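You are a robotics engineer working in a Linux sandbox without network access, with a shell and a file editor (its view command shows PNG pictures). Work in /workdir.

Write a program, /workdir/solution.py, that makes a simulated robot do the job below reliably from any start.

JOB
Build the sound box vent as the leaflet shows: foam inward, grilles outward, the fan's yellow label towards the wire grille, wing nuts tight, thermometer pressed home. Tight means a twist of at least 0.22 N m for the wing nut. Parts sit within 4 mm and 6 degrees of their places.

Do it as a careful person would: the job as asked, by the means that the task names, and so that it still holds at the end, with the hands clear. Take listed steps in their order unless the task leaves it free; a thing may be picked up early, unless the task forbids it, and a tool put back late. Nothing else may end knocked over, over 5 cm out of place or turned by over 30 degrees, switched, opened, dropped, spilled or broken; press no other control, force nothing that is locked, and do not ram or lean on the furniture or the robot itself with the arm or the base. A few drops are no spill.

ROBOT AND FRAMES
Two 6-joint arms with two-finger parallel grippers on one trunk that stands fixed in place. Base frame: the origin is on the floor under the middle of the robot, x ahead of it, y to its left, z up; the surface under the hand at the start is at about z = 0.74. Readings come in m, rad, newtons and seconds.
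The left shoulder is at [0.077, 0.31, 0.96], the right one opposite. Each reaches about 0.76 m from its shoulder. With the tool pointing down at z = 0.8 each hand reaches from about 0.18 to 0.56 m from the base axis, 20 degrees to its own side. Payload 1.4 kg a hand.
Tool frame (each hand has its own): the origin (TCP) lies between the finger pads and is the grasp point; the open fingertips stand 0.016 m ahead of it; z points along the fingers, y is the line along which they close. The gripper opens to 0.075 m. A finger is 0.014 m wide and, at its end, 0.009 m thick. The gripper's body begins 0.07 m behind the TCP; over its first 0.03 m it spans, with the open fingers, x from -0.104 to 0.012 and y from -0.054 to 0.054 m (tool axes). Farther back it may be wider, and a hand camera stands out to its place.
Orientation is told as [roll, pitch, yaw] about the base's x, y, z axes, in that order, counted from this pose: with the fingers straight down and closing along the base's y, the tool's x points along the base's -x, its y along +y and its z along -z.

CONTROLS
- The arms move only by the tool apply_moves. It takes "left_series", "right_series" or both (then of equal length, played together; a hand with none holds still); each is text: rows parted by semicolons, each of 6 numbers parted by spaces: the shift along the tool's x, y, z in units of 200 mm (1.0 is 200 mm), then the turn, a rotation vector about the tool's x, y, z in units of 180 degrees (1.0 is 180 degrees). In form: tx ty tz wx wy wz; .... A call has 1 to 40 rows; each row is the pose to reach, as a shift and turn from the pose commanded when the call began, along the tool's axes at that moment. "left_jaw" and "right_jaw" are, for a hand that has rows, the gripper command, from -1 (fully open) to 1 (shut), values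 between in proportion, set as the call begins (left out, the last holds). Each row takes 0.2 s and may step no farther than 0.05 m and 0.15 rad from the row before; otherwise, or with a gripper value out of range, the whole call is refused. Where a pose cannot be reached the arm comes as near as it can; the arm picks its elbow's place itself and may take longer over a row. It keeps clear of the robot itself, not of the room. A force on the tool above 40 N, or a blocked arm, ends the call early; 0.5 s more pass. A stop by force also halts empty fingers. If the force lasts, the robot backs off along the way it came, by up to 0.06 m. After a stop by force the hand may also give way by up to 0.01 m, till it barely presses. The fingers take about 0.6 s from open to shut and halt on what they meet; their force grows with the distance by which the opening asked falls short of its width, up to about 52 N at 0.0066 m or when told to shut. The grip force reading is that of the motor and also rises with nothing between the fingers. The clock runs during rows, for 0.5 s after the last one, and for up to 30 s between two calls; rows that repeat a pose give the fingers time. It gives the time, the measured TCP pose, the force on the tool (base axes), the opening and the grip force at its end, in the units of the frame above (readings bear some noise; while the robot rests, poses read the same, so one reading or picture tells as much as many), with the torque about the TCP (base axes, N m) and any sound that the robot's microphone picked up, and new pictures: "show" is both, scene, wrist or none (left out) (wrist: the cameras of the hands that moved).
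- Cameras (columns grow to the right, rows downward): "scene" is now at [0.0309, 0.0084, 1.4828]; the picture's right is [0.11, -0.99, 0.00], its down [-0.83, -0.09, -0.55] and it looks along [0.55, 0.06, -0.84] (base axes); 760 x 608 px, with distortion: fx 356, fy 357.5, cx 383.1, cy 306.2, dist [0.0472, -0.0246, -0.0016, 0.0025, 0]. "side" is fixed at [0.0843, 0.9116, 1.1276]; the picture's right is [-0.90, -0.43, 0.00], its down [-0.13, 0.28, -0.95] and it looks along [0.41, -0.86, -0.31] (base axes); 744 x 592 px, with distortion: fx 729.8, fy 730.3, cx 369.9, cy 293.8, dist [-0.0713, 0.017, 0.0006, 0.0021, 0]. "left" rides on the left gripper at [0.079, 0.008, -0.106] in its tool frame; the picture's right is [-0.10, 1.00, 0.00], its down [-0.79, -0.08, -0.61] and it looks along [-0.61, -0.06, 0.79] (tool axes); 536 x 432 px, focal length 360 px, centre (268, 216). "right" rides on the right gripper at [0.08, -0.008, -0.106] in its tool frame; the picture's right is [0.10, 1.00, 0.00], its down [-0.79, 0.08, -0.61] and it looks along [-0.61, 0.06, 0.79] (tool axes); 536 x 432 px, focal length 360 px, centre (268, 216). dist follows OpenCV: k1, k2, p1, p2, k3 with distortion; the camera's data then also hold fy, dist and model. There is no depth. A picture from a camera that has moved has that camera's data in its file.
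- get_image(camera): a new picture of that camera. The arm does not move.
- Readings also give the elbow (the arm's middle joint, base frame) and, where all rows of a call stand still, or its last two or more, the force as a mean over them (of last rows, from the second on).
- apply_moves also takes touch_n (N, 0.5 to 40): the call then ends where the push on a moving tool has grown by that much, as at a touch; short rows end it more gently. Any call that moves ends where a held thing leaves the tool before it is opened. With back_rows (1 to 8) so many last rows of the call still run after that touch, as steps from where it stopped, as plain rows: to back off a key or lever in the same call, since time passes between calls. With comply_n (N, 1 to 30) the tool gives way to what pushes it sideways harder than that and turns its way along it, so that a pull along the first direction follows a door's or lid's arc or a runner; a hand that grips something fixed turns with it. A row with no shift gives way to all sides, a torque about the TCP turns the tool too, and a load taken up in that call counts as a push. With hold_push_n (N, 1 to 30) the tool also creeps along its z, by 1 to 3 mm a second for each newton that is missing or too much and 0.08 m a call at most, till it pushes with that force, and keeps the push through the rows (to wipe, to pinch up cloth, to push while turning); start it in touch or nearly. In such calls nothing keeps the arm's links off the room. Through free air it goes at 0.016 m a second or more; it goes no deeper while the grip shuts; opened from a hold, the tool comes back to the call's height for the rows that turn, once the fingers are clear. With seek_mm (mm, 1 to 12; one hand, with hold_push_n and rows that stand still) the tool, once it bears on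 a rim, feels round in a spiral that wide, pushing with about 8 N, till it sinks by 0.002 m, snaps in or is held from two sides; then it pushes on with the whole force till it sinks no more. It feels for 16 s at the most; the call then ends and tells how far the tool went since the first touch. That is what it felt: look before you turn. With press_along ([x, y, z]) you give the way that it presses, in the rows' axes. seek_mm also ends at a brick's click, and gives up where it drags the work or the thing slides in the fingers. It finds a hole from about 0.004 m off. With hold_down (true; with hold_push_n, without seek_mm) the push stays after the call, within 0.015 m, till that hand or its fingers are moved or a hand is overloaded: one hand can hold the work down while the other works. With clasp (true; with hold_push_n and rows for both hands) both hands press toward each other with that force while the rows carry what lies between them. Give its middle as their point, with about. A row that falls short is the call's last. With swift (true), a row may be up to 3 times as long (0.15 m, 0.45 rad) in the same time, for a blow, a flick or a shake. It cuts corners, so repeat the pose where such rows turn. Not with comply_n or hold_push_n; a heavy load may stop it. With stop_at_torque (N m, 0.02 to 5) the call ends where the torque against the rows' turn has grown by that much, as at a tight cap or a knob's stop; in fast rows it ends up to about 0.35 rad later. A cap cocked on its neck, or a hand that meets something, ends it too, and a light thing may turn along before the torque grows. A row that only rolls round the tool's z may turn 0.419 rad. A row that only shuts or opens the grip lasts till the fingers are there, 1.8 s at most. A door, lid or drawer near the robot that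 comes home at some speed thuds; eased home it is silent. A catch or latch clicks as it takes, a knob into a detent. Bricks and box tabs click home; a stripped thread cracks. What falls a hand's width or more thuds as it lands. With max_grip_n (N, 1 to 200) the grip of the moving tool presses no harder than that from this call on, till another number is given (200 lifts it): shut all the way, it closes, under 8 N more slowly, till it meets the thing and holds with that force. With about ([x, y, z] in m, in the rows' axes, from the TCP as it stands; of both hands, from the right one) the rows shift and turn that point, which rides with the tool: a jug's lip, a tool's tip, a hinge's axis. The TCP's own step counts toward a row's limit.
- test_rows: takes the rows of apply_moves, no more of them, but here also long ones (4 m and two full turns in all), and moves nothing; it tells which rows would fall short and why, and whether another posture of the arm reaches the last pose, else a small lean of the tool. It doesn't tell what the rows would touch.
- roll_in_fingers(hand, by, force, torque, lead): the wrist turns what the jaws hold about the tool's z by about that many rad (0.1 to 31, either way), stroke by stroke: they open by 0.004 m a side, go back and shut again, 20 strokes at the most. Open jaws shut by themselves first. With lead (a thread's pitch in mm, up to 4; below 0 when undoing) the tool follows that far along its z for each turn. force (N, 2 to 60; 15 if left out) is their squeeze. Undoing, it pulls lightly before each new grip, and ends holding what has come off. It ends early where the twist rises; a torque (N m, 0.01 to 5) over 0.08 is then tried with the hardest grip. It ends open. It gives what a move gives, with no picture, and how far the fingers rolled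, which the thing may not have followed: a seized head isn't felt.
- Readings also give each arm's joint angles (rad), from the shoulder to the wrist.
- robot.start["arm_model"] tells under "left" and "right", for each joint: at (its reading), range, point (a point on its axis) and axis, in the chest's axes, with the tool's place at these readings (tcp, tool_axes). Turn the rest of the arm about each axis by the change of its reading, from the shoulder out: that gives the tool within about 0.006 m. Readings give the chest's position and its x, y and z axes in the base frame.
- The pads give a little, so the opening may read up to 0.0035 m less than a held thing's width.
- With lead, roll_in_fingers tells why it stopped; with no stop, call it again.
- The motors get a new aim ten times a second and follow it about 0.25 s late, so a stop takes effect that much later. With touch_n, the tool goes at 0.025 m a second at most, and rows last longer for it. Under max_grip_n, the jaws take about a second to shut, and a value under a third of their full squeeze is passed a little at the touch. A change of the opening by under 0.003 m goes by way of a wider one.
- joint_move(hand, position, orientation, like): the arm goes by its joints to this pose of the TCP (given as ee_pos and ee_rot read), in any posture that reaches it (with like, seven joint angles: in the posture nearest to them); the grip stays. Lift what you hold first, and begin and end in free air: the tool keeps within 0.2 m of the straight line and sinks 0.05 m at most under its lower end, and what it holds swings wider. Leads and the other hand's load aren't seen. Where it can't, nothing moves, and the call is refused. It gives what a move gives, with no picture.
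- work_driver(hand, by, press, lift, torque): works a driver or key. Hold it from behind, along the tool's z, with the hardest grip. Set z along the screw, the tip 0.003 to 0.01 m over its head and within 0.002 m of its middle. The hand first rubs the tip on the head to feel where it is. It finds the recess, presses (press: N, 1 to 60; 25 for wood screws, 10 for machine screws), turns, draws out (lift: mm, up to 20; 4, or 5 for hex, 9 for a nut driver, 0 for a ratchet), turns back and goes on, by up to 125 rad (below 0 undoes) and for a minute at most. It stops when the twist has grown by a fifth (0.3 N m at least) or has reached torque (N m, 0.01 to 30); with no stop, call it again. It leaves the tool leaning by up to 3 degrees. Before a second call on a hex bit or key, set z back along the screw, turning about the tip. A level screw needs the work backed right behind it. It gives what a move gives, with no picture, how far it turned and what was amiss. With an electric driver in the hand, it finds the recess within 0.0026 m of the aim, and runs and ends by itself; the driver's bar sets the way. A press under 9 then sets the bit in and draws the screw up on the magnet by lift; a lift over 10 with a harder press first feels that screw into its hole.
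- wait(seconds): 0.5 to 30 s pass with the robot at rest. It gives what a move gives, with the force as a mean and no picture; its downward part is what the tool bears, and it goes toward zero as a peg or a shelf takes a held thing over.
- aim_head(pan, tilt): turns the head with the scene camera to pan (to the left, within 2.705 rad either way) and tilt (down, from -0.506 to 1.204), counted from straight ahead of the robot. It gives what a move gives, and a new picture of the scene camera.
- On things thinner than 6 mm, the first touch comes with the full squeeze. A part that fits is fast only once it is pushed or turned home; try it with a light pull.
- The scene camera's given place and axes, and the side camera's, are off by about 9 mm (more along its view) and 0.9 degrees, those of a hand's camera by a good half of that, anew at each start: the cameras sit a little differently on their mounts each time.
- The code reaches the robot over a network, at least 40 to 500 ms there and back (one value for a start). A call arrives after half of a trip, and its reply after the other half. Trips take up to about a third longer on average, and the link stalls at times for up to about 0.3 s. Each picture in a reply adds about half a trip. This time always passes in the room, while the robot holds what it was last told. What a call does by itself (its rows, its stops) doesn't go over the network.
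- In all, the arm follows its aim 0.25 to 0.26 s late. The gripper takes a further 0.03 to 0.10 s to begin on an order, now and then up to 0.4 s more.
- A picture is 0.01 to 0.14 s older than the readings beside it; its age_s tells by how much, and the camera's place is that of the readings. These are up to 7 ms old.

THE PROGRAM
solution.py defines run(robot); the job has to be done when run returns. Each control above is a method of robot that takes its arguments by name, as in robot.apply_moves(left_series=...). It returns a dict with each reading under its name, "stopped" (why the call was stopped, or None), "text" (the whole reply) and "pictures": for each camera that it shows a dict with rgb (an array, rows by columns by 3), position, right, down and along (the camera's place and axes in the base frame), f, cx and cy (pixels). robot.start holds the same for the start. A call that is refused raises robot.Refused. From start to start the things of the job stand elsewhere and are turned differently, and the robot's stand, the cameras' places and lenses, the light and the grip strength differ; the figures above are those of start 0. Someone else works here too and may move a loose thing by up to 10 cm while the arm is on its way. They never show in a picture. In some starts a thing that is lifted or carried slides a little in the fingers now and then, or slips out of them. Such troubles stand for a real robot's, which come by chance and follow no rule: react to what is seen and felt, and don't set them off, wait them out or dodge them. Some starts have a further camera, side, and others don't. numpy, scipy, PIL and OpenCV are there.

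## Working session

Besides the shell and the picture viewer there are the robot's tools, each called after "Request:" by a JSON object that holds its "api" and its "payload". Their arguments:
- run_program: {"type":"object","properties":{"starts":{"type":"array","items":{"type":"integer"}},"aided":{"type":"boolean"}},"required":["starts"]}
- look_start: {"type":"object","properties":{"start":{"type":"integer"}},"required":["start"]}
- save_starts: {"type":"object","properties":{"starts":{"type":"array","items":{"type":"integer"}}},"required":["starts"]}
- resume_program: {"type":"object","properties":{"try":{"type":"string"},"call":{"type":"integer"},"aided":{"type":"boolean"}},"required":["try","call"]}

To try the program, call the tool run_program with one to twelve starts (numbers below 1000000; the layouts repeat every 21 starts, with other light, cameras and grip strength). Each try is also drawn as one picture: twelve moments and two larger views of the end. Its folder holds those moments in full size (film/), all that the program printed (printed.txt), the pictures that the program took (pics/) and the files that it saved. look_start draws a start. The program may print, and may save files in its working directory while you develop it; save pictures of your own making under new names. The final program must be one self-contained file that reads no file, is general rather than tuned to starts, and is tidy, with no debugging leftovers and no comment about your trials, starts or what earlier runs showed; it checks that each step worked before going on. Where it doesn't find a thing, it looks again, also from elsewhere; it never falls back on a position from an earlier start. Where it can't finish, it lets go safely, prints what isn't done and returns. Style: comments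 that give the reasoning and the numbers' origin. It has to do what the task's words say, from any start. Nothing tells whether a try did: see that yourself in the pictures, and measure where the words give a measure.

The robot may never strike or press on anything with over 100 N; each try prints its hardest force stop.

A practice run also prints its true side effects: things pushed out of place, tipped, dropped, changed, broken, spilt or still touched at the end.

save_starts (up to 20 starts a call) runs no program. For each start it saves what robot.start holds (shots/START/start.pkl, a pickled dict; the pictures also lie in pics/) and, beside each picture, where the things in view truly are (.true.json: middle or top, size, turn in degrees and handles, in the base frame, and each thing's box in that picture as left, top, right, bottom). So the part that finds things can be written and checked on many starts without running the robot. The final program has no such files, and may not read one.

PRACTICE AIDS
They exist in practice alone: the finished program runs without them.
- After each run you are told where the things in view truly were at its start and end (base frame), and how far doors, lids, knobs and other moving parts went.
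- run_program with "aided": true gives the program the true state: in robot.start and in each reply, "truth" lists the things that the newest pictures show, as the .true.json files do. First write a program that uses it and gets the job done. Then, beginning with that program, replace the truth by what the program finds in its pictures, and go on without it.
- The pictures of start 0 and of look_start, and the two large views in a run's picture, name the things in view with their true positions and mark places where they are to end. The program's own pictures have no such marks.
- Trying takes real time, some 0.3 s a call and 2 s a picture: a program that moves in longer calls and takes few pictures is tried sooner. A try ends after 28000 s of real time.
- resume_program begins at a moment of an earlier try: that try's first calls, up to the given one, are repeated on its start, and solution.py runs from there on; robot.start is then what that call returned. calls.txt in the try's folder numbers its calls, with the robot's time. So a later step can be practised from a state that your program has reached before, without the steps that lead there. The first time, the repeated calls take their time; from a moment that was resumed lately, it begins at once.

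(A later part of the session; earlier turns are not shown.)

```bash
cd /workdir; ls; wc dev/*.py; cat mk.sh; cat mockall.sh
```

```text
dev
mk.sh
mockall.sh
pics
runs
shots
solution.py
start0
tmp
    64    492   3453 dev/base.py
    14     49    677 dev/crop.py
    14     94    670 dev/e1.py
     9     63    535 dev/e10.py
     2     22    107 dev/e11.py
    23     66   1341 dev/e2.py
    20    154   1021 dev/e3.py
    33    223   1808 dev/e4.py
    27    230   1647 dev/e5.py
    12     76    707 dev/e6.py
    23    175   1394 dev/e7.py
    30    268   2133 dev/e8.py
    37    263   2255 dev/e9.py
     4     22    319 dev/ed.py
     2     10    216 dev/join.py
   140    709   4651 dev/k0.py
   518   3840  29060 dev/k1.py
    66    572   3634 dev/k2.py
   268   1731  14021 dev/k3.py
   238   1801  14273 dev/k4.py
   235   1854  13694 dev/k5.py
   502   3207  28040 dev/k6.py
   174   1101   9296 dev/k7.py
    78    321   5203 dev/lib.py
    88    339   5270 dev/mock.py
    16     51    703 dev/mont.py
    11     43    587 dev/see.py
     5     13    181 dev/truth.py
    50    434   2964 dev/xbot.py
    74    540   4411 dev/xlog.py
  2777  18763 154271 total
#!/bin/bash
# mk.sh LAST [try call]
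cd /workdir; cat dev/k[0-9].py dev/xlog.py > solution.py
echo "LAST = ${1:-99}" >> solution.py
if [ -n "$2" ]; then echo "RESUME = ('$2', $3)" >> solution.py; else echo "RESUME = None" >> solution.py; fi
python -c "import ast;ast.parse(open('solution.py').read())"
#!/bin/bash
# mockall.sh verbose layouts...
cd /workdir; export OMP_NUM_THREADS=1 OPENBLAS_NUM_THREADS=1; V=$1; shift
printf '%s\n' "$@" | xargs -P2 -I{} sh -c "python dev/mock.py $V {} > tmp/mock_{}.txt 2>&1"
for l in "$@"; do tail -1 tmp/mock_$l.txt | cut -c1-330; done
```

```bash
cd /workdir; cat dev/k7.py
```

```text
PITCH = 0.001
# The job asks for 0.22 N m; the reading holds up to 0.1 N m of the wrist's own friction, and some noise.
TIGHT = 0.4


class Job(Hands):
    def survey(self):
        for name, arm in self.arms.items():
            raised = up(max(0, 0.97 - arm.pose[2, 3])) @ arm.pose
            arm.follow([ik(name, raised)[0], ik(name, park_pose(name))[0]], jaw=OPENING)
        self.rig.call("aim_head", pan=0.0, tilt=0.95)
        self.room.survey(self.rig.picture("scene"))
        self.floor, self.lid, self.seated = self.room.things["floor"][0], self.room.things["lid"][0], {}

    def calibrate(self):
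        for name in ("right", "left"):
            arm = self.arms[name]
            for point, far in ((self.floor.pose[:3, 3], 0.34), (self.room.things["tray" if name == "right" else "rack"][0].pose[:3, 3], 0.3)):
                self.view(arm, point, far)
                self.glance(arm)

    def draw_near(self):
        x, y = self.floor.pose[:2, 3]
        if x + 0.16 * abs(self.floor.pose[0, 0]) > 0.39:
            self.drag(self.floor, 0.36, [y, y - 0.01, y + 0.01])

    def seats(self, kind, k, both=False):
        x, y, yaw = SEATS[kind][k]
        return [Seat(self.floor, place(x, y, yaw + a), TAB * MM, -0.0065 * (kind == "wall")) for a in ((0, 180) if both else (0,))]

    def panel(self, thing, seats):
        self.bring(thing, seats)
        self.seated[thing] = seats

    def inner(self, kind, k):
        self.panel(self.room.things[kind][k], self.seats(kind, k, kind in ("baffle", "filter")))

    def inspect(self):
        """A panel that was nudged may stay leaning in its slot, by 12 degrees. Look at each, and seat such a one anew."""
        waiting = list(self.seated)
        for look in range(6):
            if not waiting:
                return
            point = np.mean([middle(thing) for thing in waiting[:None if look < 2 else 1]], 0)
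            arm = self.arms["left" if (point[1] > 0) == (look % 2 == 0) else "right"]
            self.view(arm, point, 0.3, variety=0.1 * look)
            picture = self.glance(arm)
            for thing in list(waiting):
                saved, seat, shares = self.world.save(), thing.pose, []
                for sigma in (SEATED, spread(1, 2, 7, 2)):
                    self.world.restore(saved)
                    thing.loosen(sigma)
                    shares.append(fit(self.world, picture, [thing], tries=100))
                say("   inspect", thing.name, shares, gap(seat, thing.pose)[:3] * 1e3, gap(seat, thing.pose)[3:] / DEG)
                if shares[1] > max(shares[0] + 0.15, 0.45) and not sits(thing, seat, spread(3.5, 3, 4.5, 5)):
                    self.bring(thing, self.seated[thing])
                    break
                self.world.restore(saved)
                if shares[0] > 0.4:
                    waiting.remove(thing)

    def wall(self, k):
        self.inspect()
        near = min(self.seats("wall", 0) + self.seats("wall", 1), key=lambda seat: seat.pose[0, 3] * (1 - 2 * k))
        self.panel(self.room.things["wall"][k], [near])

    def close_lid(self):
        self.inspect()
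        self.locate(self.lid)
        seat = Seat(self.floor, place(0, 0, 0, TALL), (STUD_TOP - TALL) * MM)
        for _ in range(3):
            if Planner(self.room, self.lid).leg([seat]):
                break
            y = self.lid.pose[1, 3]
            self.drag(self.lid, 0.5, [y + math.copysign(d, y) for d in (0.04, 0.02, 0, -0.02)], 6)
        self.bring(self.lid, [seat])

    def studs(self, kind, height, twist=0.0):
        """Seats on each stud that waits for such a part, with the part's foot that high above the floor."""
        def bears(part, at):
            return any(thing.parent is self.floor and np.allclose(thing.T[:2, 3] / MM, at, atol=20) for thing in self.room.things[part])

        return [Seat(self.floor, place(*at, yaw, height), (STUD_TOP - height) * MM, twist=twist)
                for at in STUDS if not bears(kind, at) and (kind == "buffer" or bears("buffer", at))
                for yaw in range(0, 360, 20 if twist else 360)]

    def buffer(self, k):
        self.bring(self.room.things["buffer"][k], self.studs("buffer", TALL + LID))

    def nut(self, k):
        # A nut slides 6.5 mm on to its stud before the thread takes.
        self.bring(self.room.things["nut"][k], self.studs("nut", STUD_TOP - 6.5, -math.pi), self.screw_on)

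    def screw_on(self, arm, seat):
        """Set the held nut on its stud and run it down in half turns, the open fingers going back round the wings."""
        nut = arm.held
        self.lower(arm, seat)
        axis, grip, travel = pose(nut.pose[:3, 3]), arm.pose, seat.T[2, 3] - (TALL + LID + 8) * MM
        nut.put(self.floor, seat.T, SEATED)
        arm.held = None

        def twist(start, end, drop, step, **options):
            """Turn the hand clockwise about the stud from one angle to another. Returns the angle reached and the torque."""
            angles = np.linspace(start, end, 1 + math.ceil(abs(end - start) / step - 1e-6))[1:]
            tools = axis @ flat_pose(0, 0, -drop, -angles) @ inv(axis) @ grip
            reply = arm.follow(list(arm.solve(tools)[0]), learn=False, swift=step > 0.15, **options)
            reached = (yaw_of(grip @ inv(arm.pose)) + 1) % (2 * math.pi) - 1
            say("   twist", end / DEG, reached / DEG, reply["t"], gap(tools[-1], arm.pose)[:3] * 1e3, arm.force, np.array(reply[arm.name + "_wrist_torque"]) * 100, arm.width * 1e3)
            return (reached, None) if reply["stopped"] else (end, reply[arm.name + "_wrist_torque"][2])

        # The thread takes about 12 half turns. The last of them go in steps, since only at rest the torque reads true
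        # and a stop comes late; from the first sign of resistance the steps are fine.
        half_turns, angle, fine = 0, 0.0, 0
        while half_turns < 20:
            drop = min((half_turns + 0.5) * PITCH / 2, travel) + 0.001
            if angle > math.pi - 0.01:
                arm.set_jaw(0.056)
                twist(angle, 0, drop - 0.001, 0.32)
                arm.set_jaw(0)
                half_turns, angle = half_turns + 1, 0.0
                if not 0.008 < arm.width < 0.02:
                    raise Trouble("the fingers have lost the nut")
            size = 2.5 * DEG if fine else math.pi if half_turns < 11 else 12 * DEG
            angle, torque = twist(angle, min(angle + size, math.pi), drop, 0.27 if size > 1 else 0.07, **{} if fine else {"stop_at_torque": 0.3})
            if torque is not None and torque > TIGHT and fine:
                break
            fine = 16 if torque is None or torque > 0.17 else max(fine - 1, 0)
        else:
            raise Trouble("the nut does not get tight")
        say("   tight", half_turns, angle / DEG, torque)
        nut.put(self.floor, up(-travel) @ seat.T @ flat_pose(0, 0, 0, -angle), spread(0.5, 1.5, 1, 10))
        self.floor.loosen(spread(2, 0, 0, 1), True)
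        arm.relax()
        arm.set_jaw(0.056)
        arm.lift(0.035)
        self.sight(arm, nut)
        say("   lies", (inv(self.floor.pose) @ nut.pose)[:3, 3] * 1e3)
        tell(self, nut)  # DEV

    def thermometer(self):
        """Stand its stem in the lid's hole, as deep as the grip allows, and push it home with the fingertips."""
        thing, home = self.room.things["thermometer"][0], place(*PROBE_HOLE, 0, LID)
        self.bring(thing, [Seat(self.lid, place(*PROBE_HOLE, yaw, LID + out), (30 - out) * MM, cost=out / 10)
                           for out in (8, 18) for yaw in range(0, 360, 30)])
        thing.loosen(spread(0, 5, 0, 0))
        tips = self.lid.pose @ home @ up(0.0098) @ np.array([tip_pinch(heading(a), tilt) for a in range(0, 360, 20) for tilt in (0, 12, 24)])
        for push in (0.015, 0.028, 0.04):
            options = [(strain(np.minimum(*arm.solve(up(np.array([[-push], [0.04]])) @ tips)[1])) - 3 * tips[:, 2, 2] * -1, arm) for arm in self.arms.values()]
            cost, arm = min(options, key=lambda option: option[0].min())
            grip = inv(self.lid.pose) @ tips[cost.argmin()]
            arm.jaw = 0.002
            self.travel(arm, up(0.04) @ self.lid.pose @ grip)
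            self.glance(arm, thing)
            arm.home_in(up(0.025) @ self.lid.pose @ grip, 0.002, tries=2)
            arm.glide(up(-push) @ self.lid.pose @ grip, step=0.005, learn=False)
            say("   pushed", gap(self.lid.pose @ grip, arm.pose)[:3] * 1e3, arm.force)
            arm.relax()
            arm.lift(0.04)
            thing.put(self.lid, home, spread(0.5, 4, 1, 0))
            self.view(arm, middle(thing), 0.2, [1, 0, -0.7])
            self.sight(arm, thing)
            say("   lies", thing.T[:3, 3] * 1e3)
            if thing.T[2, 3] - home[2, 3] < 0.0025:
                return
        raise Trouble("the thermometer does not go home")

    def steps(self):
        P = functools.partial
        return [self.survey, self.calibrate, self.draw_near] + [P(self.inner, "baffle", k) for k in (2, 1, 0)] + [
            P(self.inner, "fan", 0), P(self.inner, "filter", 0), P(self.inner, "louvre", 0), P(self.inner, "grille", 0),
            P(self.wall, 0), P(self.wall, 1), self.close_lid] + [
            P(self.buffer, k) for k in range(4)] + [P(self.nut, k) for k in range(4)] + [self.thermometer]
```

```bash
cd /workdir; cat dev/k6.py
```

```text
# ---------------------------------------------------------------------------------------------
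# Looking, picking and putting.

# The middle of what a hand's camera sees below its fingertips, as a direction in the tool's axes.
GAZE = np.array([-0.41, 0, 0.91])
# How a thing may sit in the fingers, in the tool's axes: the pads fix all but a slide and a turn on them.
SLIDE = np.array([1 * MM, 0.15 * MM, 1 * MM, 0.3 * DEG, 1.5 * DEG, 0.3 * DEG])
# Half the length of the part of a panel that goes into its slot.
HALF_TAB = dict(baffle=0.018, filter=0.018, louvre=0.018, grille=0.018, fan=0.04, wall=0.06)
TRIES = 7


def park_pose(hand):
    return tool_pose([0.25, 0.48 * SIDE[hand], 1.02], -0.1, 0.5 * SIDE[hand])


class Hands:
    def __init__(self, robot):
        self.rig = Rig(robot)
        self.room, self.world, self.arms = Room(self.rig), self.rig.world, self.rig.arms

    def other(self, arm):
        return next(a for a in self.arms.values() if a is not arm)

    def drive(self, arm, goal):
        arm.follow(arm.route(goal, self.room.obstacles([arm.held], self.other(arm))), jaw=arm.jaw)

    def park(self, arm):
        goal = ik(arm.name, park_pose(arm.name))[0]
        if np.abs(arm.q - goal).max() > 0.1:
            self.drive(arm, goal)

    def travel(self, arm, T):
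        self.park(self.other(arm))
        goal, room = arm.solve(T)
        if room < -0.03:
            raise Trouble("out of reach")
        self.drive(arm, goal)

    def view(self, arm, point, distance, along=-Z, variety=0.0):
        """Bring an empty hand's camera about that far from a point, looking as nearly as it can along a direction."""
        other, random, count = self.other(arm), self.world.random, 2000
        if not other.held:
            self.park(other)
        far = distance * np.where(np.arange(count) % 3, random.uniform(0.7, 1.3, count), random.uniform(1.3, 2.2, count))
        R = tool_pose(np.zeros(3), random.uniform(-45, 25, count) * DEG, random.uniform(-180, 180, count) * DEG)[:, :3, :3]
        eye = point - R @ GAZE * far[:, None]
        q, room = arm.solve(pose(eye - R @ arm.camera.read[:3, 3], R))
        cost = 2 * np.abs(far / distance - 1) - 2 * R @ GAZE @ unit(along) + 0.3 * np.linalg.norm((q - arm.q) * LEVER, axis=1)
        cost += 0.1 * np.abs(q[:, 5]) + variety * random.normal(size=count)
        ok = np.flatnonzero(room > 0.05)
        ok = ok[np.argsort(cost[ok])][:400]
        own = arm.links + arm.fingers + [arm.hand, arm.camera]
        for k in ok[clearance(arm.boxes(q[ok], OPENING), self.room.obstacles(arm=other)) > 0.03]:
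            if self.world.cast(eye[k], (point - eye[k])[None], own)[0][0] > 1 - 0.05 / far[k]:
                arm.jaw = OPENING
                return self.drive(arm, q[k])
        raise Trouble("no view")

    def glance(self, arm, without=None):
        """Take a picture with a hand's camera, and correct the belief by its fingers and the things at rest."""
        picture = self.rig.picture(arm.name)
        fingers = fit(self.world, picture, arm.fingers, 0.1, tries=12)
        T = arm.pose  # DEV
        things, saved = self.room.at_rest([without, arm.held, self.other(arm).held]), self.world.save()
        picture.share = fit(self.world, picture, things, 0.33, tries=150)
        if picture.share < 0.5:
            # The hand may be farther off than reckoned; a wider search counts only if it finds clearly more.
            first, least = self.world.save(), max(picture.share + 0.04, 0.38)
            self.world.restore(saved)
            arm.hand.loosen(2 * PLAY)
            share = fit(self.world, picture, things, least, tries=200)
            say("   loosened after", picture.share, share)
            if share > least:
                picture.share = share
            else:
                self.world.restore(first)
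        say("   glance", arm.name, fingers, picture.share, gap(T, arm.pose)[:3] * 1e3, gap(T, arm.pose)[3:] / DEG)
        snap(self, picture)  # DEV
        return picture

    def confirm(self, picture, thing, node, sigma, level=False):
        """Match one thing anew, allowing its node that much change, or else four times as much. True if it is there."""
        saved, before, results, mirrors = self.world.save(), thing.pose, [], CHROME in thing.shape.material
        for scale in (1, 4):
            node.loosen(scale * sigma, level)
            share = fit(self.world, picture, [thing], tries=32 * scale)
            _, seen, suited = likeness(picture, thing.shape, thing.pose[None], backdrop(self.world, picture, thing, thing.pose[None]))
            say("   confirm", thing.name, scale, share, seen[0], suited[0], gap(before, thing.pose)[:3] * 1e3, gap(before, thing.pose)[3:] / DEG)
            snap(self, picture, thing)  # DEV
            if share > 0.55 and suited[0] > 0.75:
                return True
            if share > 0.3 and suited[0] > 0.65 - 0.25 * (mirrors or share > 0.55):
                results.append((share + suited[0] - 0.02 * scale, self.world.save()))
            self.world.restore(saved)
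        if results:
            self.world.restore(max(results, key=lambda result: result[0])[1])
        return bool(results)

    def sight(self, arm, thing):
        """Check that a thing is where it is believed to be."""
        picture = self.glance(arm, thing if thing.name not in ("floor", "lid") else None)
        sigma = spread(1, 0.3, 0.5, 1) if thing.parent else spread(3, 0.3, 0.3, 3)
        if not self.confirm(picture, thing, thing, sigma, True):
            raise Trouble(f"the {thing.name} is not where it was")

    def sight_held(self, arm, eye=None):
        """Measure how the held thing sits in the fingers."""
        picture, thing = self.glance(eye or arm), arm.held
        if thing.name == "thermometer" and not arm.measured:
            # The pads do not square a disc: it may sit some 20 degrees off any way.
            sigma, T = spread(2, 2, 9, 9), thing.pose
            guesses = T @ pose(thing.shape.centre + 0.015 * Z) @ nudge(self.world.random.normal(size=(3000, 6)) * sigma * [1, 1, 1, 1.3, 1.3, 0])
            merit = hunt(self.world, picture, thing, guesses @ pose(-thing.shape.centre - 0.015 * Z), sigma / 2, 6)
            say("   in hand", merit, *self.world.note, gap(T, thing.pose)[:3] * 1e3, gap(T, thing.pose)[3:] / DEG)
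            arm.grasp.put(arm.hand, np.eye(4), spread(1.5, 1.5, 3, 3))
            thing.hang(arm.grasp, np.zeros(6))
            arm.measured = True
        if not self.confirm(picture, thing, arm.grasp, SLIDE):
            raise Trouble(f"the {thing.name} does not show in the fingers")
        return picture

    def roomiest(self, arm, thing, width, tool):
        """The opening that leaves the fingers most room, towards the thing and towards its neighbours."""
        if thing.name == "floor":
            return width + 0.009  # One finger goes into a slot.
        openings = np.minimum(width + np.array([0.01, 0.014, 0.019, 0.025]), OPENING)
        around = self.room.obstacles([thing])
        room = np.min([clearance(arm.boxes(arm.solve(up(np.full(4, h)) @ tool)[0], openings), around) for h in (0.008, 0.02)], 0)
        return openings[np.argmax(np.minimum(room + 0.004, (openings - width) / 2) - 0.01 * openings)]

    def take(self, arm, thing, grip, force=200):
        """Come down on a thing and close the fingers on it."""
        def aim(height):
            return up(height) @ skewed(thing.pose @ grip.pose, grip.skew)

        height = rise(thing, thing.pose, aim(0))[0]
        arm.jaw = self.roomiest(arm, thing, opening_for(grip.width, grip.skew) - 0.014, aim(0))
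        self.travel(arm, aim(height))
        before = thing.pose
        self.sight(arm, thing)
        if np.linalg.norm(gap(before, thing.pose)[:3]) > 0.006:
            arm.glide(aim(height))
            self.sight(arm, thing)
        arm.home_in(aim(height - 0.008), 0.002, tries=2)
        arm.glide(aim(0.002))
        if np.linalg.norm(gap(arm.pose, aim(0))[:3]) > 0.011:
            raise Trouble(f"the hand is held up on its way to the {thing.name}")
        arm.home_in(aim(0), 0.0015, tries=2)
        if grip.skew:
            thing.put(None, aim(0) @ inv(grip.pose), np.zeros(6))
        self.close(arm, thing, grip, force)

    def close(self, arm, thing, grip, force=200):
        d = gap(grip.pose, inv(thing.pose) @ arm.pose)
        arm.set_jaw(0, max_grip_n=force)
        say("   width", arm.width, grip.width, "grip off", d[:3] * 1e3, d[3:] / DEG)
        # A disc on a panel's face, 3 mm thick, may or may not be between the pads.
        if not -0.0055 < arm.width - grip.width < 0.003:
            raise Trouble(f"the fingers did not get the {thing.name}")
        # The pads square the thing up and centre it; its slide and turn on them stay as they were.
        self.touched(thing.parent)
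        arm.grasp.put(arm.hand, np.eye(4), SLIDE + abs(grip.skew) * np.array([0.005, 0.002, 0.005, 0.15, 0.15, 0.15]))
        thing.put(arm.grasp, inv(grip.pose @ nudge(d * [1, 0, 1, 0, 1, 0])), np.zeros(6))
        arm.held, arm.held_width, arm.measured = thing, arm.width, False

    def touched(self, thing):
        """The board under a thing that was handled may have shifted a little."""
        if thing and thing.line[-1].name in STANDS:
            thing.line[-1].loosen(spread(1, 0, 0, 0.3), True)

    def pick(self, arm, thing, grip):
        self.take(arm, thing, grip)
        arm.lift(hover(thing.shape, thing.pose, self.room.obstacles([thing])))

    def let_go(self, arm, parent, sigma):
        thing = arm.held
        arm.relax()
        arm.set_jaw(self.roomiest(arm, thing, arm.width, arm.pose))
        thing.hang(parent, sigma)
        self.touched(parent)
        arm.held = None
        arm.lift(rise(thing, thing.pose, arm.pose)[0])

    def lower(self, arm, seat, eye=None):
        """Carry the held thing over a seat and bring it home there; `eye` is the hand that watches."""
        thing, half = arm.held, HALF_TAB.get(arm.held.name, 0) * bool(seat.depth)
        # A tab goes in by one corner, the other 4.5 mm higher: then only its thickness has to meet the slot.
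        side, cock, grip = 1, 0.00225 / (half or np.inf), inv(thing.pose) @ arm.pose
        if half:
            # It is the corner nearer to the fingers, unless the joints' ends say otherwise.
            room = arm.solve(up(np.array([[0], [0.1]])) @ seat.pose @ pose(R=turn(1, np.array([cock, -cock]))) @ grip)[1].min(0)
            side = (1, -1)[np.argmax(np.minimum(room, 0.05) + 0.1 * grip[0, 3] * np.array([1, -1]))]
        foot = thing.shape.corners[:, 2].min() * Z + side * half * X

        def tool(height, x=-0.003 * bool(half), y=0.0, lean=1):
            """The tool's pose for the foot at that height. Beside neighbours the top also leans 3 degrees away from them."""
            R = turn(1, side * lean * cock) @ turn(0, -np.sign(seat.aside) * lean * 3 * DEG)
            return up(height) @ seat.pose @ pose(foot + [side * x, y, 0], R) @ pose(-foot) @ inv(thing.pose) @ arm.pose

        def miss(T):
            """How far the thing's foot is from where it would be with the tool at T."""
            return carry(thing.pose, foot) - carry(T @ inv(arm.pose) @ thing.pose, foot)

        def above():
            return (carry(thing.pose, foot) - carry(seat.pose, foot))[2]

        def press(*poses):
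            arm.glide(*poses, step=0.003, touching=True)
            say("   down", above() * 1e3, gap(seat.pose, thing.pose)[:3] * 1e3, gap(seat.pose, thing.pose)[3:] / DEG, arm.force)

        height = hover(thing.shape, seat.pose, self.room.obstacles([thing]))
        way = [(h, seat.aside) for h in np.arange(height, seat.depth + 0.02, -0.03)]
        if thing.name == "wall" and seat.aside:
            # The studs stand 8 mm outside a wall and the lower panels 1.6 mm inside: it passes the studs' tops first.
            way = [(height, 0.002), (0.104, 0.002)] + [(h, seat.aside) for h in (0.104, 0.07, 0.035)]
        self.travel(arm, tool(height, y=way[0][1] if way else 0, lean=0))
        if self.sight_held(arm).share < 0.33 and seat.depth and not eye:
            raise Trouble("the place does not show")
        if eye:
            arm.glide(tool(height))
            self.view(eye, carry(seat.pose, foot) + [0, 0.13 * SIDE[eye.name] * (thing.name == "lid"), seat.depth], 0.27, [0, -SIDE[eye.name], -0.8])
            self.sight_held(arm, eye)
        for h, aside in way:
            arm.home_in(tool(h, y=aside, lean=0), 0.002, carry(inv(arm.pose) @ thing.pose, foot), 1)
            if above() > h + 0.008:
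                raise Trouble(f"the {thing.name} is held up on its way down")
            arm.home_in(tool(h, y=aside, lean=0), 0.003, carry(inv(arm.pose) @ thing.pose, foot), 1)
        if not seat.depth:
            arm.home_in(tool(0.007), 0.002, carry(inv(arm.pose) @ thing.pose, foot), 2)
            # Down till the thing stays behind, which shows that it stands.
            for height in (-0.004, -0.008, -0.012, -0.016):
                press(tool(height))
                if above() > height + 0.003:
                    break
            return
        for attempt in range(4 if half else 7):
            # What the cameras tell is off by up to a millimetre, so later tries are strewn about it.
            x, y = self.world.random.normal(size=2) * 0.0007 * (attempt > 1) - [0.003 * bool(half), 0]
            arm.glide(tool(seat.depth + 0.008, x, y))
            if attempt % 2 or not attempt and height > seat.depth + 0.02:
                self.sight_held(arm, eye)
            # The joints keep their aim best once they all run downwards, so the aim is checked just above the rim.
            for again in range(3):
                if again:
                    arm.glide(tool(seat.depth + 0.008, x, y))
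                arm.glide(T := tool(seat.depth + 0.003, x, y))
                say("   aim", miss(T) * 1e3, gap(T, arm.pose)[3:] / DEG)
                if np.linalg.norm(miss(T)[:2]) + 0.16 * abs(gap(T, arm.pose)[5]) * (thing.name == "lid") < 0.0009 + 0.0008 * bool(half):
                    break
            press(tool(seat.depth - 0.0055, x, y))
            if half:
                # The wrist gives about 2 mm for each newton, so against friction a sweep of 9 mm moves the corner
                # by some 3 mm. It drops in, slides to the slot's end, and the rest of the tab follows.
                if above() > seat.depth - 0.0045:
                    press(*[tool(seat.depth - 0.0055, y=sweep) for sweep in (0.009, -0.009, 0)])
                press(tool(seat.depth - 0.006, 0.009), tool(-0.004, 0.007, lean=0))
                press(tool(-0.005, 0, lean=0))
            elif above() < seat.depth - 0.003:
                press(up(-0.004 - above()) @ arm.pose)
            self.touched(seat.parent)
            if above() < 0.0038:
                return
            arm.relax()
            arm.lift(seat.depth + 0.006 - above(), learn=False)
        raise Trouble(f"the {thing.name} does not go home")

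    def put(self, arm, seat):
        """Put the held thing in its seat, let go, and see that it is there."""
        thing = arm.held
        self.lower(arm, seat, self.other(arm) if thing.name in ("lid", "thermometer") and seat.depth else None)
        self.let_go(arm, seat.parent, SEATED)
        if seat.depth:
            thing.put(seat.parent, seat.T, spread(1, 2, 1, 1))
        else:
            thing.put(None, pose([*thing.pose[:2, 3], seat.pose[2, 3]], seat.pose[:3, :3]), np.zeros(6))
            thing.loosen(spread(2, 0.3, 0.3, 4), True)
        self.sight(arm, thing)
        say("   lies", gap(seat.pose, thing.pose)[:3] * 1e3, gap(seat.pose, thing.pose)[3:] / DEG)
        tell(self, thing)  # DEV
        if seat.depth:
            if not sits(thing, seat.pose, spread(4, 3.5 + 20 * (thing.name == "thermometer"), 6, 6)):
                raise Trouble(f"the {thing.name} does not sit right")
            thing.put(seat.parent, seat.T, SEATED)
        thing.sure = True

    def hand_over(self, giver, taker, grip, air):
        thing = giver.held
        self.travel(giver, air @ inv(thing.pose) @ giver.pose)
        self.sight_held(giver)
        taker.jaw = opening_for(grip.width)
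        self.drive(taker, taker.solve(thing.pose @ grip.pose @ up(-0.06))[0])
        for back in (0.03, 0.015):
            picture = self.glance(taker)
            share = fit(self.world, picture, giver.fingers + [thing], 0.3, tries=150)
            say("   met", share)
            snap(self, picture, thing)  # DEV
            if share < 0.3:
                raise Trouble("the hands do not find each other")
            taker.home_in(thing.pose @ grip.pose @ up(-back), 0.002, tries=2)
        taker.home_in(thing.pose @ grip.pose, 0.0012, tries=3)
        self.close(taker, thing, grip)
        giver.held = None
        giver.set_jaw(opening_for(giver.width))
        giver.glide(giver.pose @ up(-0.05))

    def overview(self):
        for arm in self.arms.values():
            self.park(arm)
        return self.rig.picture("scene")

    def examine(self, thing, point, seats, attempt):
        """Look for a thing near a point from close by. A fair match has to show again in a second view."""
        earlier = thing.pose if thing.parent else None
        for look in range(3):
            arm = self.arms["left" if point[1] > 0 else "right"]
            # A standing panel is seen aslant, so that its face shows.
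            face = thing.pose[:3, 1] * (thing.name in SEATS and abs(thing.pose[2, 1]) < 0.3)
            along = face * np.sign(face @ (point - arm_root(arm.name))) - Z
            self.view(arm, point, min(0.19 + thing.shape.radius, 0.32) + 0.05 * (attempt > 0 and not look), along, 0.15 * bool(attempt + look))
            picture, saved = self.glance(arm, thing), self.world.save()
            merit = self.room.find(picture, thing, point, seats, askew=attempt > 0)
            snap(self, picture, thing)  # DEV
            if merit < 0.4:
                self.world.restore(saved)
                return False
            point = middle(thing)
            plain = picture.inside(picture.project(point), 30) and (thing.name != "fan" or self.room.read_label(picture, thing))
            if plain and (merit > 1.5 or earlier is not None and sits(thing, earlier, spread(8, 6, 15, 15))):
                tell(self, thing)  # DEV
                return True
            earlier = thing.pose
        return False

    def locate(self, thing, seats=()):
        """Find a thing anew: where it was last; else where the head thinks it sees it; else all over the table."""
        last, tried = middle(thing), []
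        spots = self.room.on_table(patch(last, 1.2, 0.2), 0.0)
        spots = sorted((spot for spot in spots if spot[0] < 0.8 and abs(spot[1]) < 0.7), key=lambda spot: np.linalg.norm(spot - last[:2]))
        points = [last, None, last, None, None] + [np.append(spot, TABLE_Z + 0.03) for spot in spots[1:]]
        for attempt, point in enumerate(points):
            if point is None:
                if self.room.find(self.overview(), thing, None, seats, tried) < 0.3:
                    continue
                point = middle(thing)
            with contextlib.suppress(Trouble):
                if self.examine(thing, point, seats, attempt):
                    thing.sure = True
                    return
            tried.append(point)
            thing.put(None, NOWHERE, np.zeros(6))
        thing.put(None, pose(last), np.zeros(6))
        raise Trouble(f"the {thing.name} cannot be found")

    def review(self):
        """See with the head whether someone has moved a board."""
        picture = self.overview()
        for board in (self.room.things[kind][0] for kind in BOARDS):
            if not board.parent:
                saved, before = self.world.save(), board.pose
                merit = self.room.find(picture, board, middle(board))
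                if merit < 0.8 or np.linalg.norm(middle(board) - carry(before, board.shape.centre)) < 0.015:
                    self.world.restore(saved)

    def recover(self):
        """After trouble: open a hand that has lost its load, and lift both hands clear. Returns the hand that still holds."""
        for arm in self.arms.values():
            if arm.held and arm.width < arm.held_width - 0.004:
                x, y = middle(arm.held)[:2]
                arm.held.put(None, flat_pose(x, y, self.room.ground(np.array([[x, y]]), arm.held)[0], yaw_of(arm.held.pose)), np.zeros(6))
                arm.held = None
            if not arm.held and arm.jaw == 0:
                arm.set_jaw(opening_for(max(arm.width, 0.02)))
            if arm.pose[2, 3] < 0.93:
                arm.lift(0.04, learn=False)
        return next((arm for arm in self.arms.values() if arm.held), None)

    def give_up(self):
        """Put down whatever is held, on a free spot if there is a way, and draw both hands back."""
        with contextlib.suppress(Trouble):
            arm = self.recover()
            leg = arm and Planner(self.room, arm.held, arm).leg(self.rests(arm.held))
            if leg:
                self.put(arm, leg[2])
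        for arm in self.arms.values():
            with contextlib.suppress(Trouble):
                if arm.held:
                    # Straight down until the hand stays behind, so that the thing does not fall.
                    for T in up(-np.arange(0.01, 0.3, 0.01)) @ arm.pose:
                        arm.glide(T, touching=True)
                        if arm.pose[2, 3] > T[2, 3] + 0.006:
                            break
                    self.let_go(arm, None, np.zeros(6))
            with contextlib.suppress(Trouble):
                self.park(arm)

    def bring(self, thing, goals, finish=None):
        """Bring a thing to one of the goals, whatever regrips, searches and new tries that takes."""
        holder, troubles = None, 0
        for _ in range(2 * TRIES):
            try:
                if not holder and not thing.sure:
                    self.locate(thing, goals)
                    for seat in goals:
                        if thing.parent is seat.parent and np.allclose(thing.T, seat.T):
                            return seat
                planner = Planner(self.room, thing, holder, variety=min(troubles, 3))
                leg = planner.leg(goals) or planner.leg(goals, self.rests(thing))
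                if leg:
                    arm, grip, seat = leg
                    if not holder:
                        self.pick(arm, thing, grip)
                    if seat in goals:
                        (finish or self.put)(arm, seat)
                        return seat
                    self.put(arm, seat)
                    holder = None
                    continue
                meeting = planner.meeting(goals)
                if not meeting:
                    troubles += 2
                    raise Trouble("no way to bring the " + thing.name)
                giver, grip, taker, other_grip, air = meeting
                if not holder:
                    self.pick(giver, thing, grip)
                self.hand_over(giver, taker, other_grip, air)
                holder = taker
            except Trouble as trouble:
                say("  TROUBLE", trouble, self.rig.robot.n)
                troubles += 1
                if troubles >= TRIES:
                    raise
                with contextlib.suppress(Trouble):
                    self.recover()
                    if troubles % 2 == 0 or "place" in str(trouble):
                        self.review()
                holder, thing.sure = next((arm for arm in self.arms.values() if arm.held), None), False
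        raise Trouble(f"the {thing.name} could not be put in its place")

    def rests(self, thing):
        """Places where a thing can be put down to be gripped anew: slots, where a panel stands safest, and level free spots."""
        room, kind, around = self.room, thing.name, self.room.obstacles([thing])
        if kind == "lid":
            return []
        # The walls' slots run close by the baffles, so a panel comes down outside of them.
        seats = [Seat(board, T, TAB * MM, 0.007 * np.sign(T[1, 3] * T[1, 1]) * (board.name == "floor" and abs(T[1, 3]) > 0.05))
                 for board, T in (room.slots(kind) if kind in SEATS else [])]
        spares = clearance(boxes([(np.array([up(0.011) @ seat.pose for seat in seats]).reshape(-1, 4, 4), thing.shape)]), around)
        seats = [seat for seat, spare in zip(seats, spares) if spare > 0.004]
        spots = room.on_table(patch(np.array([0.42, 0]), 0.7, 0.025), 0.06)
        far = np.min([np.linalg.norm(spots - arm_root(hand)[:2], axis=1) for hand in SIDE], 0)
        spots, far = spots[far < 0.54], far[far < 0.54]
        levels = room.ground(spots, thing)
        on_floor = np.abs(levels - room.things["floor"][0].pose[2, 3]) < 0.005
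        on_floor &= np.abs(spots - room.things["floor"][0].pose[:2, 3]).max(1) < 0.17
        ways = attitudes(kind, 0)
        ways = ways[:1] + [way for way in ways[1:] if kind in SEATS and abs(way[2, 0]) > 0.9 and thing.pose[2, 2] < 0.5]
        for way in ways:
            poses = sweep([way], spots, np.arange(0, 360, 360 if kind == "buffer" else 20) * DEG).reshape(len(spots), -1, 4, 4)
            poses[..., 2, 3] += levels[:, None]
            # All that it stands on must be level for 25 mm around, and nothing may stand within 25 mm of it.
            corners = carry(way, thing.shape.corners)
            reach = np.linalg.norm(corners[corners[:, 2] < 0.005, :2], axis=1).max() + 0.025
            level = np.all([np.abs(room.ground(spots + reach * heading(a)[:2], thing) - levels) < 0.002 for a in range(0, 360, 45)], 0)
            free = clearance(boxes([(up(0.025) @ poses.reshape(-1, 4, 4), thing.shape)]), around).reshape(len(spots), -1) > 0.024
            free &= (level & ~on_floor)[:, None]
            # Spots 8 cm apart are enough to choose from: the roomy ones, at an easy reach.
            rank = 1 + free.mean(1) + 10 * clearance(boxes([(up(0.07) @ poses[:, 0], thing.shape)]), around, 0.07) - 4 * np.abs(far - 0.36)
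            rank *= free.any(1)
            while rank.max() > 0:
                k = rank.argmax()
                seats += [Seat(room.table, inv(room.table.pose) @ T, cost=1.5) for T in poses[k, free[k]]]
                rank[np.linalg.norm(spots - spots[k], axis=1) < 0.08] = 0
        return seats

    def drag(self, thing, x, ys, force=200):
        """Slide a board towards the robot, to the nearest free place from x on, and square it to the base."""
        start, around = thing.pose, self.room.obstacles([thing])
        around = around[0][1:], around[1][1:]
        spare = min(0.008, clearance(boxes([(start[None], thing.shape)]), around)[0] - 0.001)
        goals = []
        for x, y in itertools.product(np.arange(min(x, start[0, 3]), start[0, 3] + 0.001, 0.01), ys):
            T = flat_pose(x, y, start[2, 3], math.copysign(math.pi / 2, yaw_of(start)))
            way = start @ nudge(np.linspace(0, 1, 12)[:, None] * gap(start, T))
            if clearance(boxes([(way, thing.shape)]), around).min() > spare:
                goals.append(Seat(self.room.table, inv(self.room.table.pose) @ T, cost=40 * x + 10 * abs(y - ys[0])))
        say("  plan drag", start[:2, 3] * 1e3, spare, len(goals), [goal.pose[:2, 3] * 1e3 for goal in goals[:2]])
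        leg = goals and Planner(self.room, thing, dragging=True).leg(goals)
        if not leg:
            raise Trouble(f"the {thing.name} cannot be drawn nearer")
        arm, grip, goal = leg
        self.take(arm, thing, grip, force)
        for _ in range(2):
            arm.glide(goal.pose @ inv(thing.pose) @ arm.pose, learn=False)
        self.let_go(arm, None, np.zeros(6))
        thing.put(None, flat_pose(*thing.pose[:2, 3], start[2, 3], yaw_of(thing.pose)), spread(3, 0.3, 0.05, 2))
        self.view(arm, thing.pose[:3, 3], 0.3)
        self.sight(arm, thing)
        thing.sure = True
        tell(self, thing)  # DEV
```

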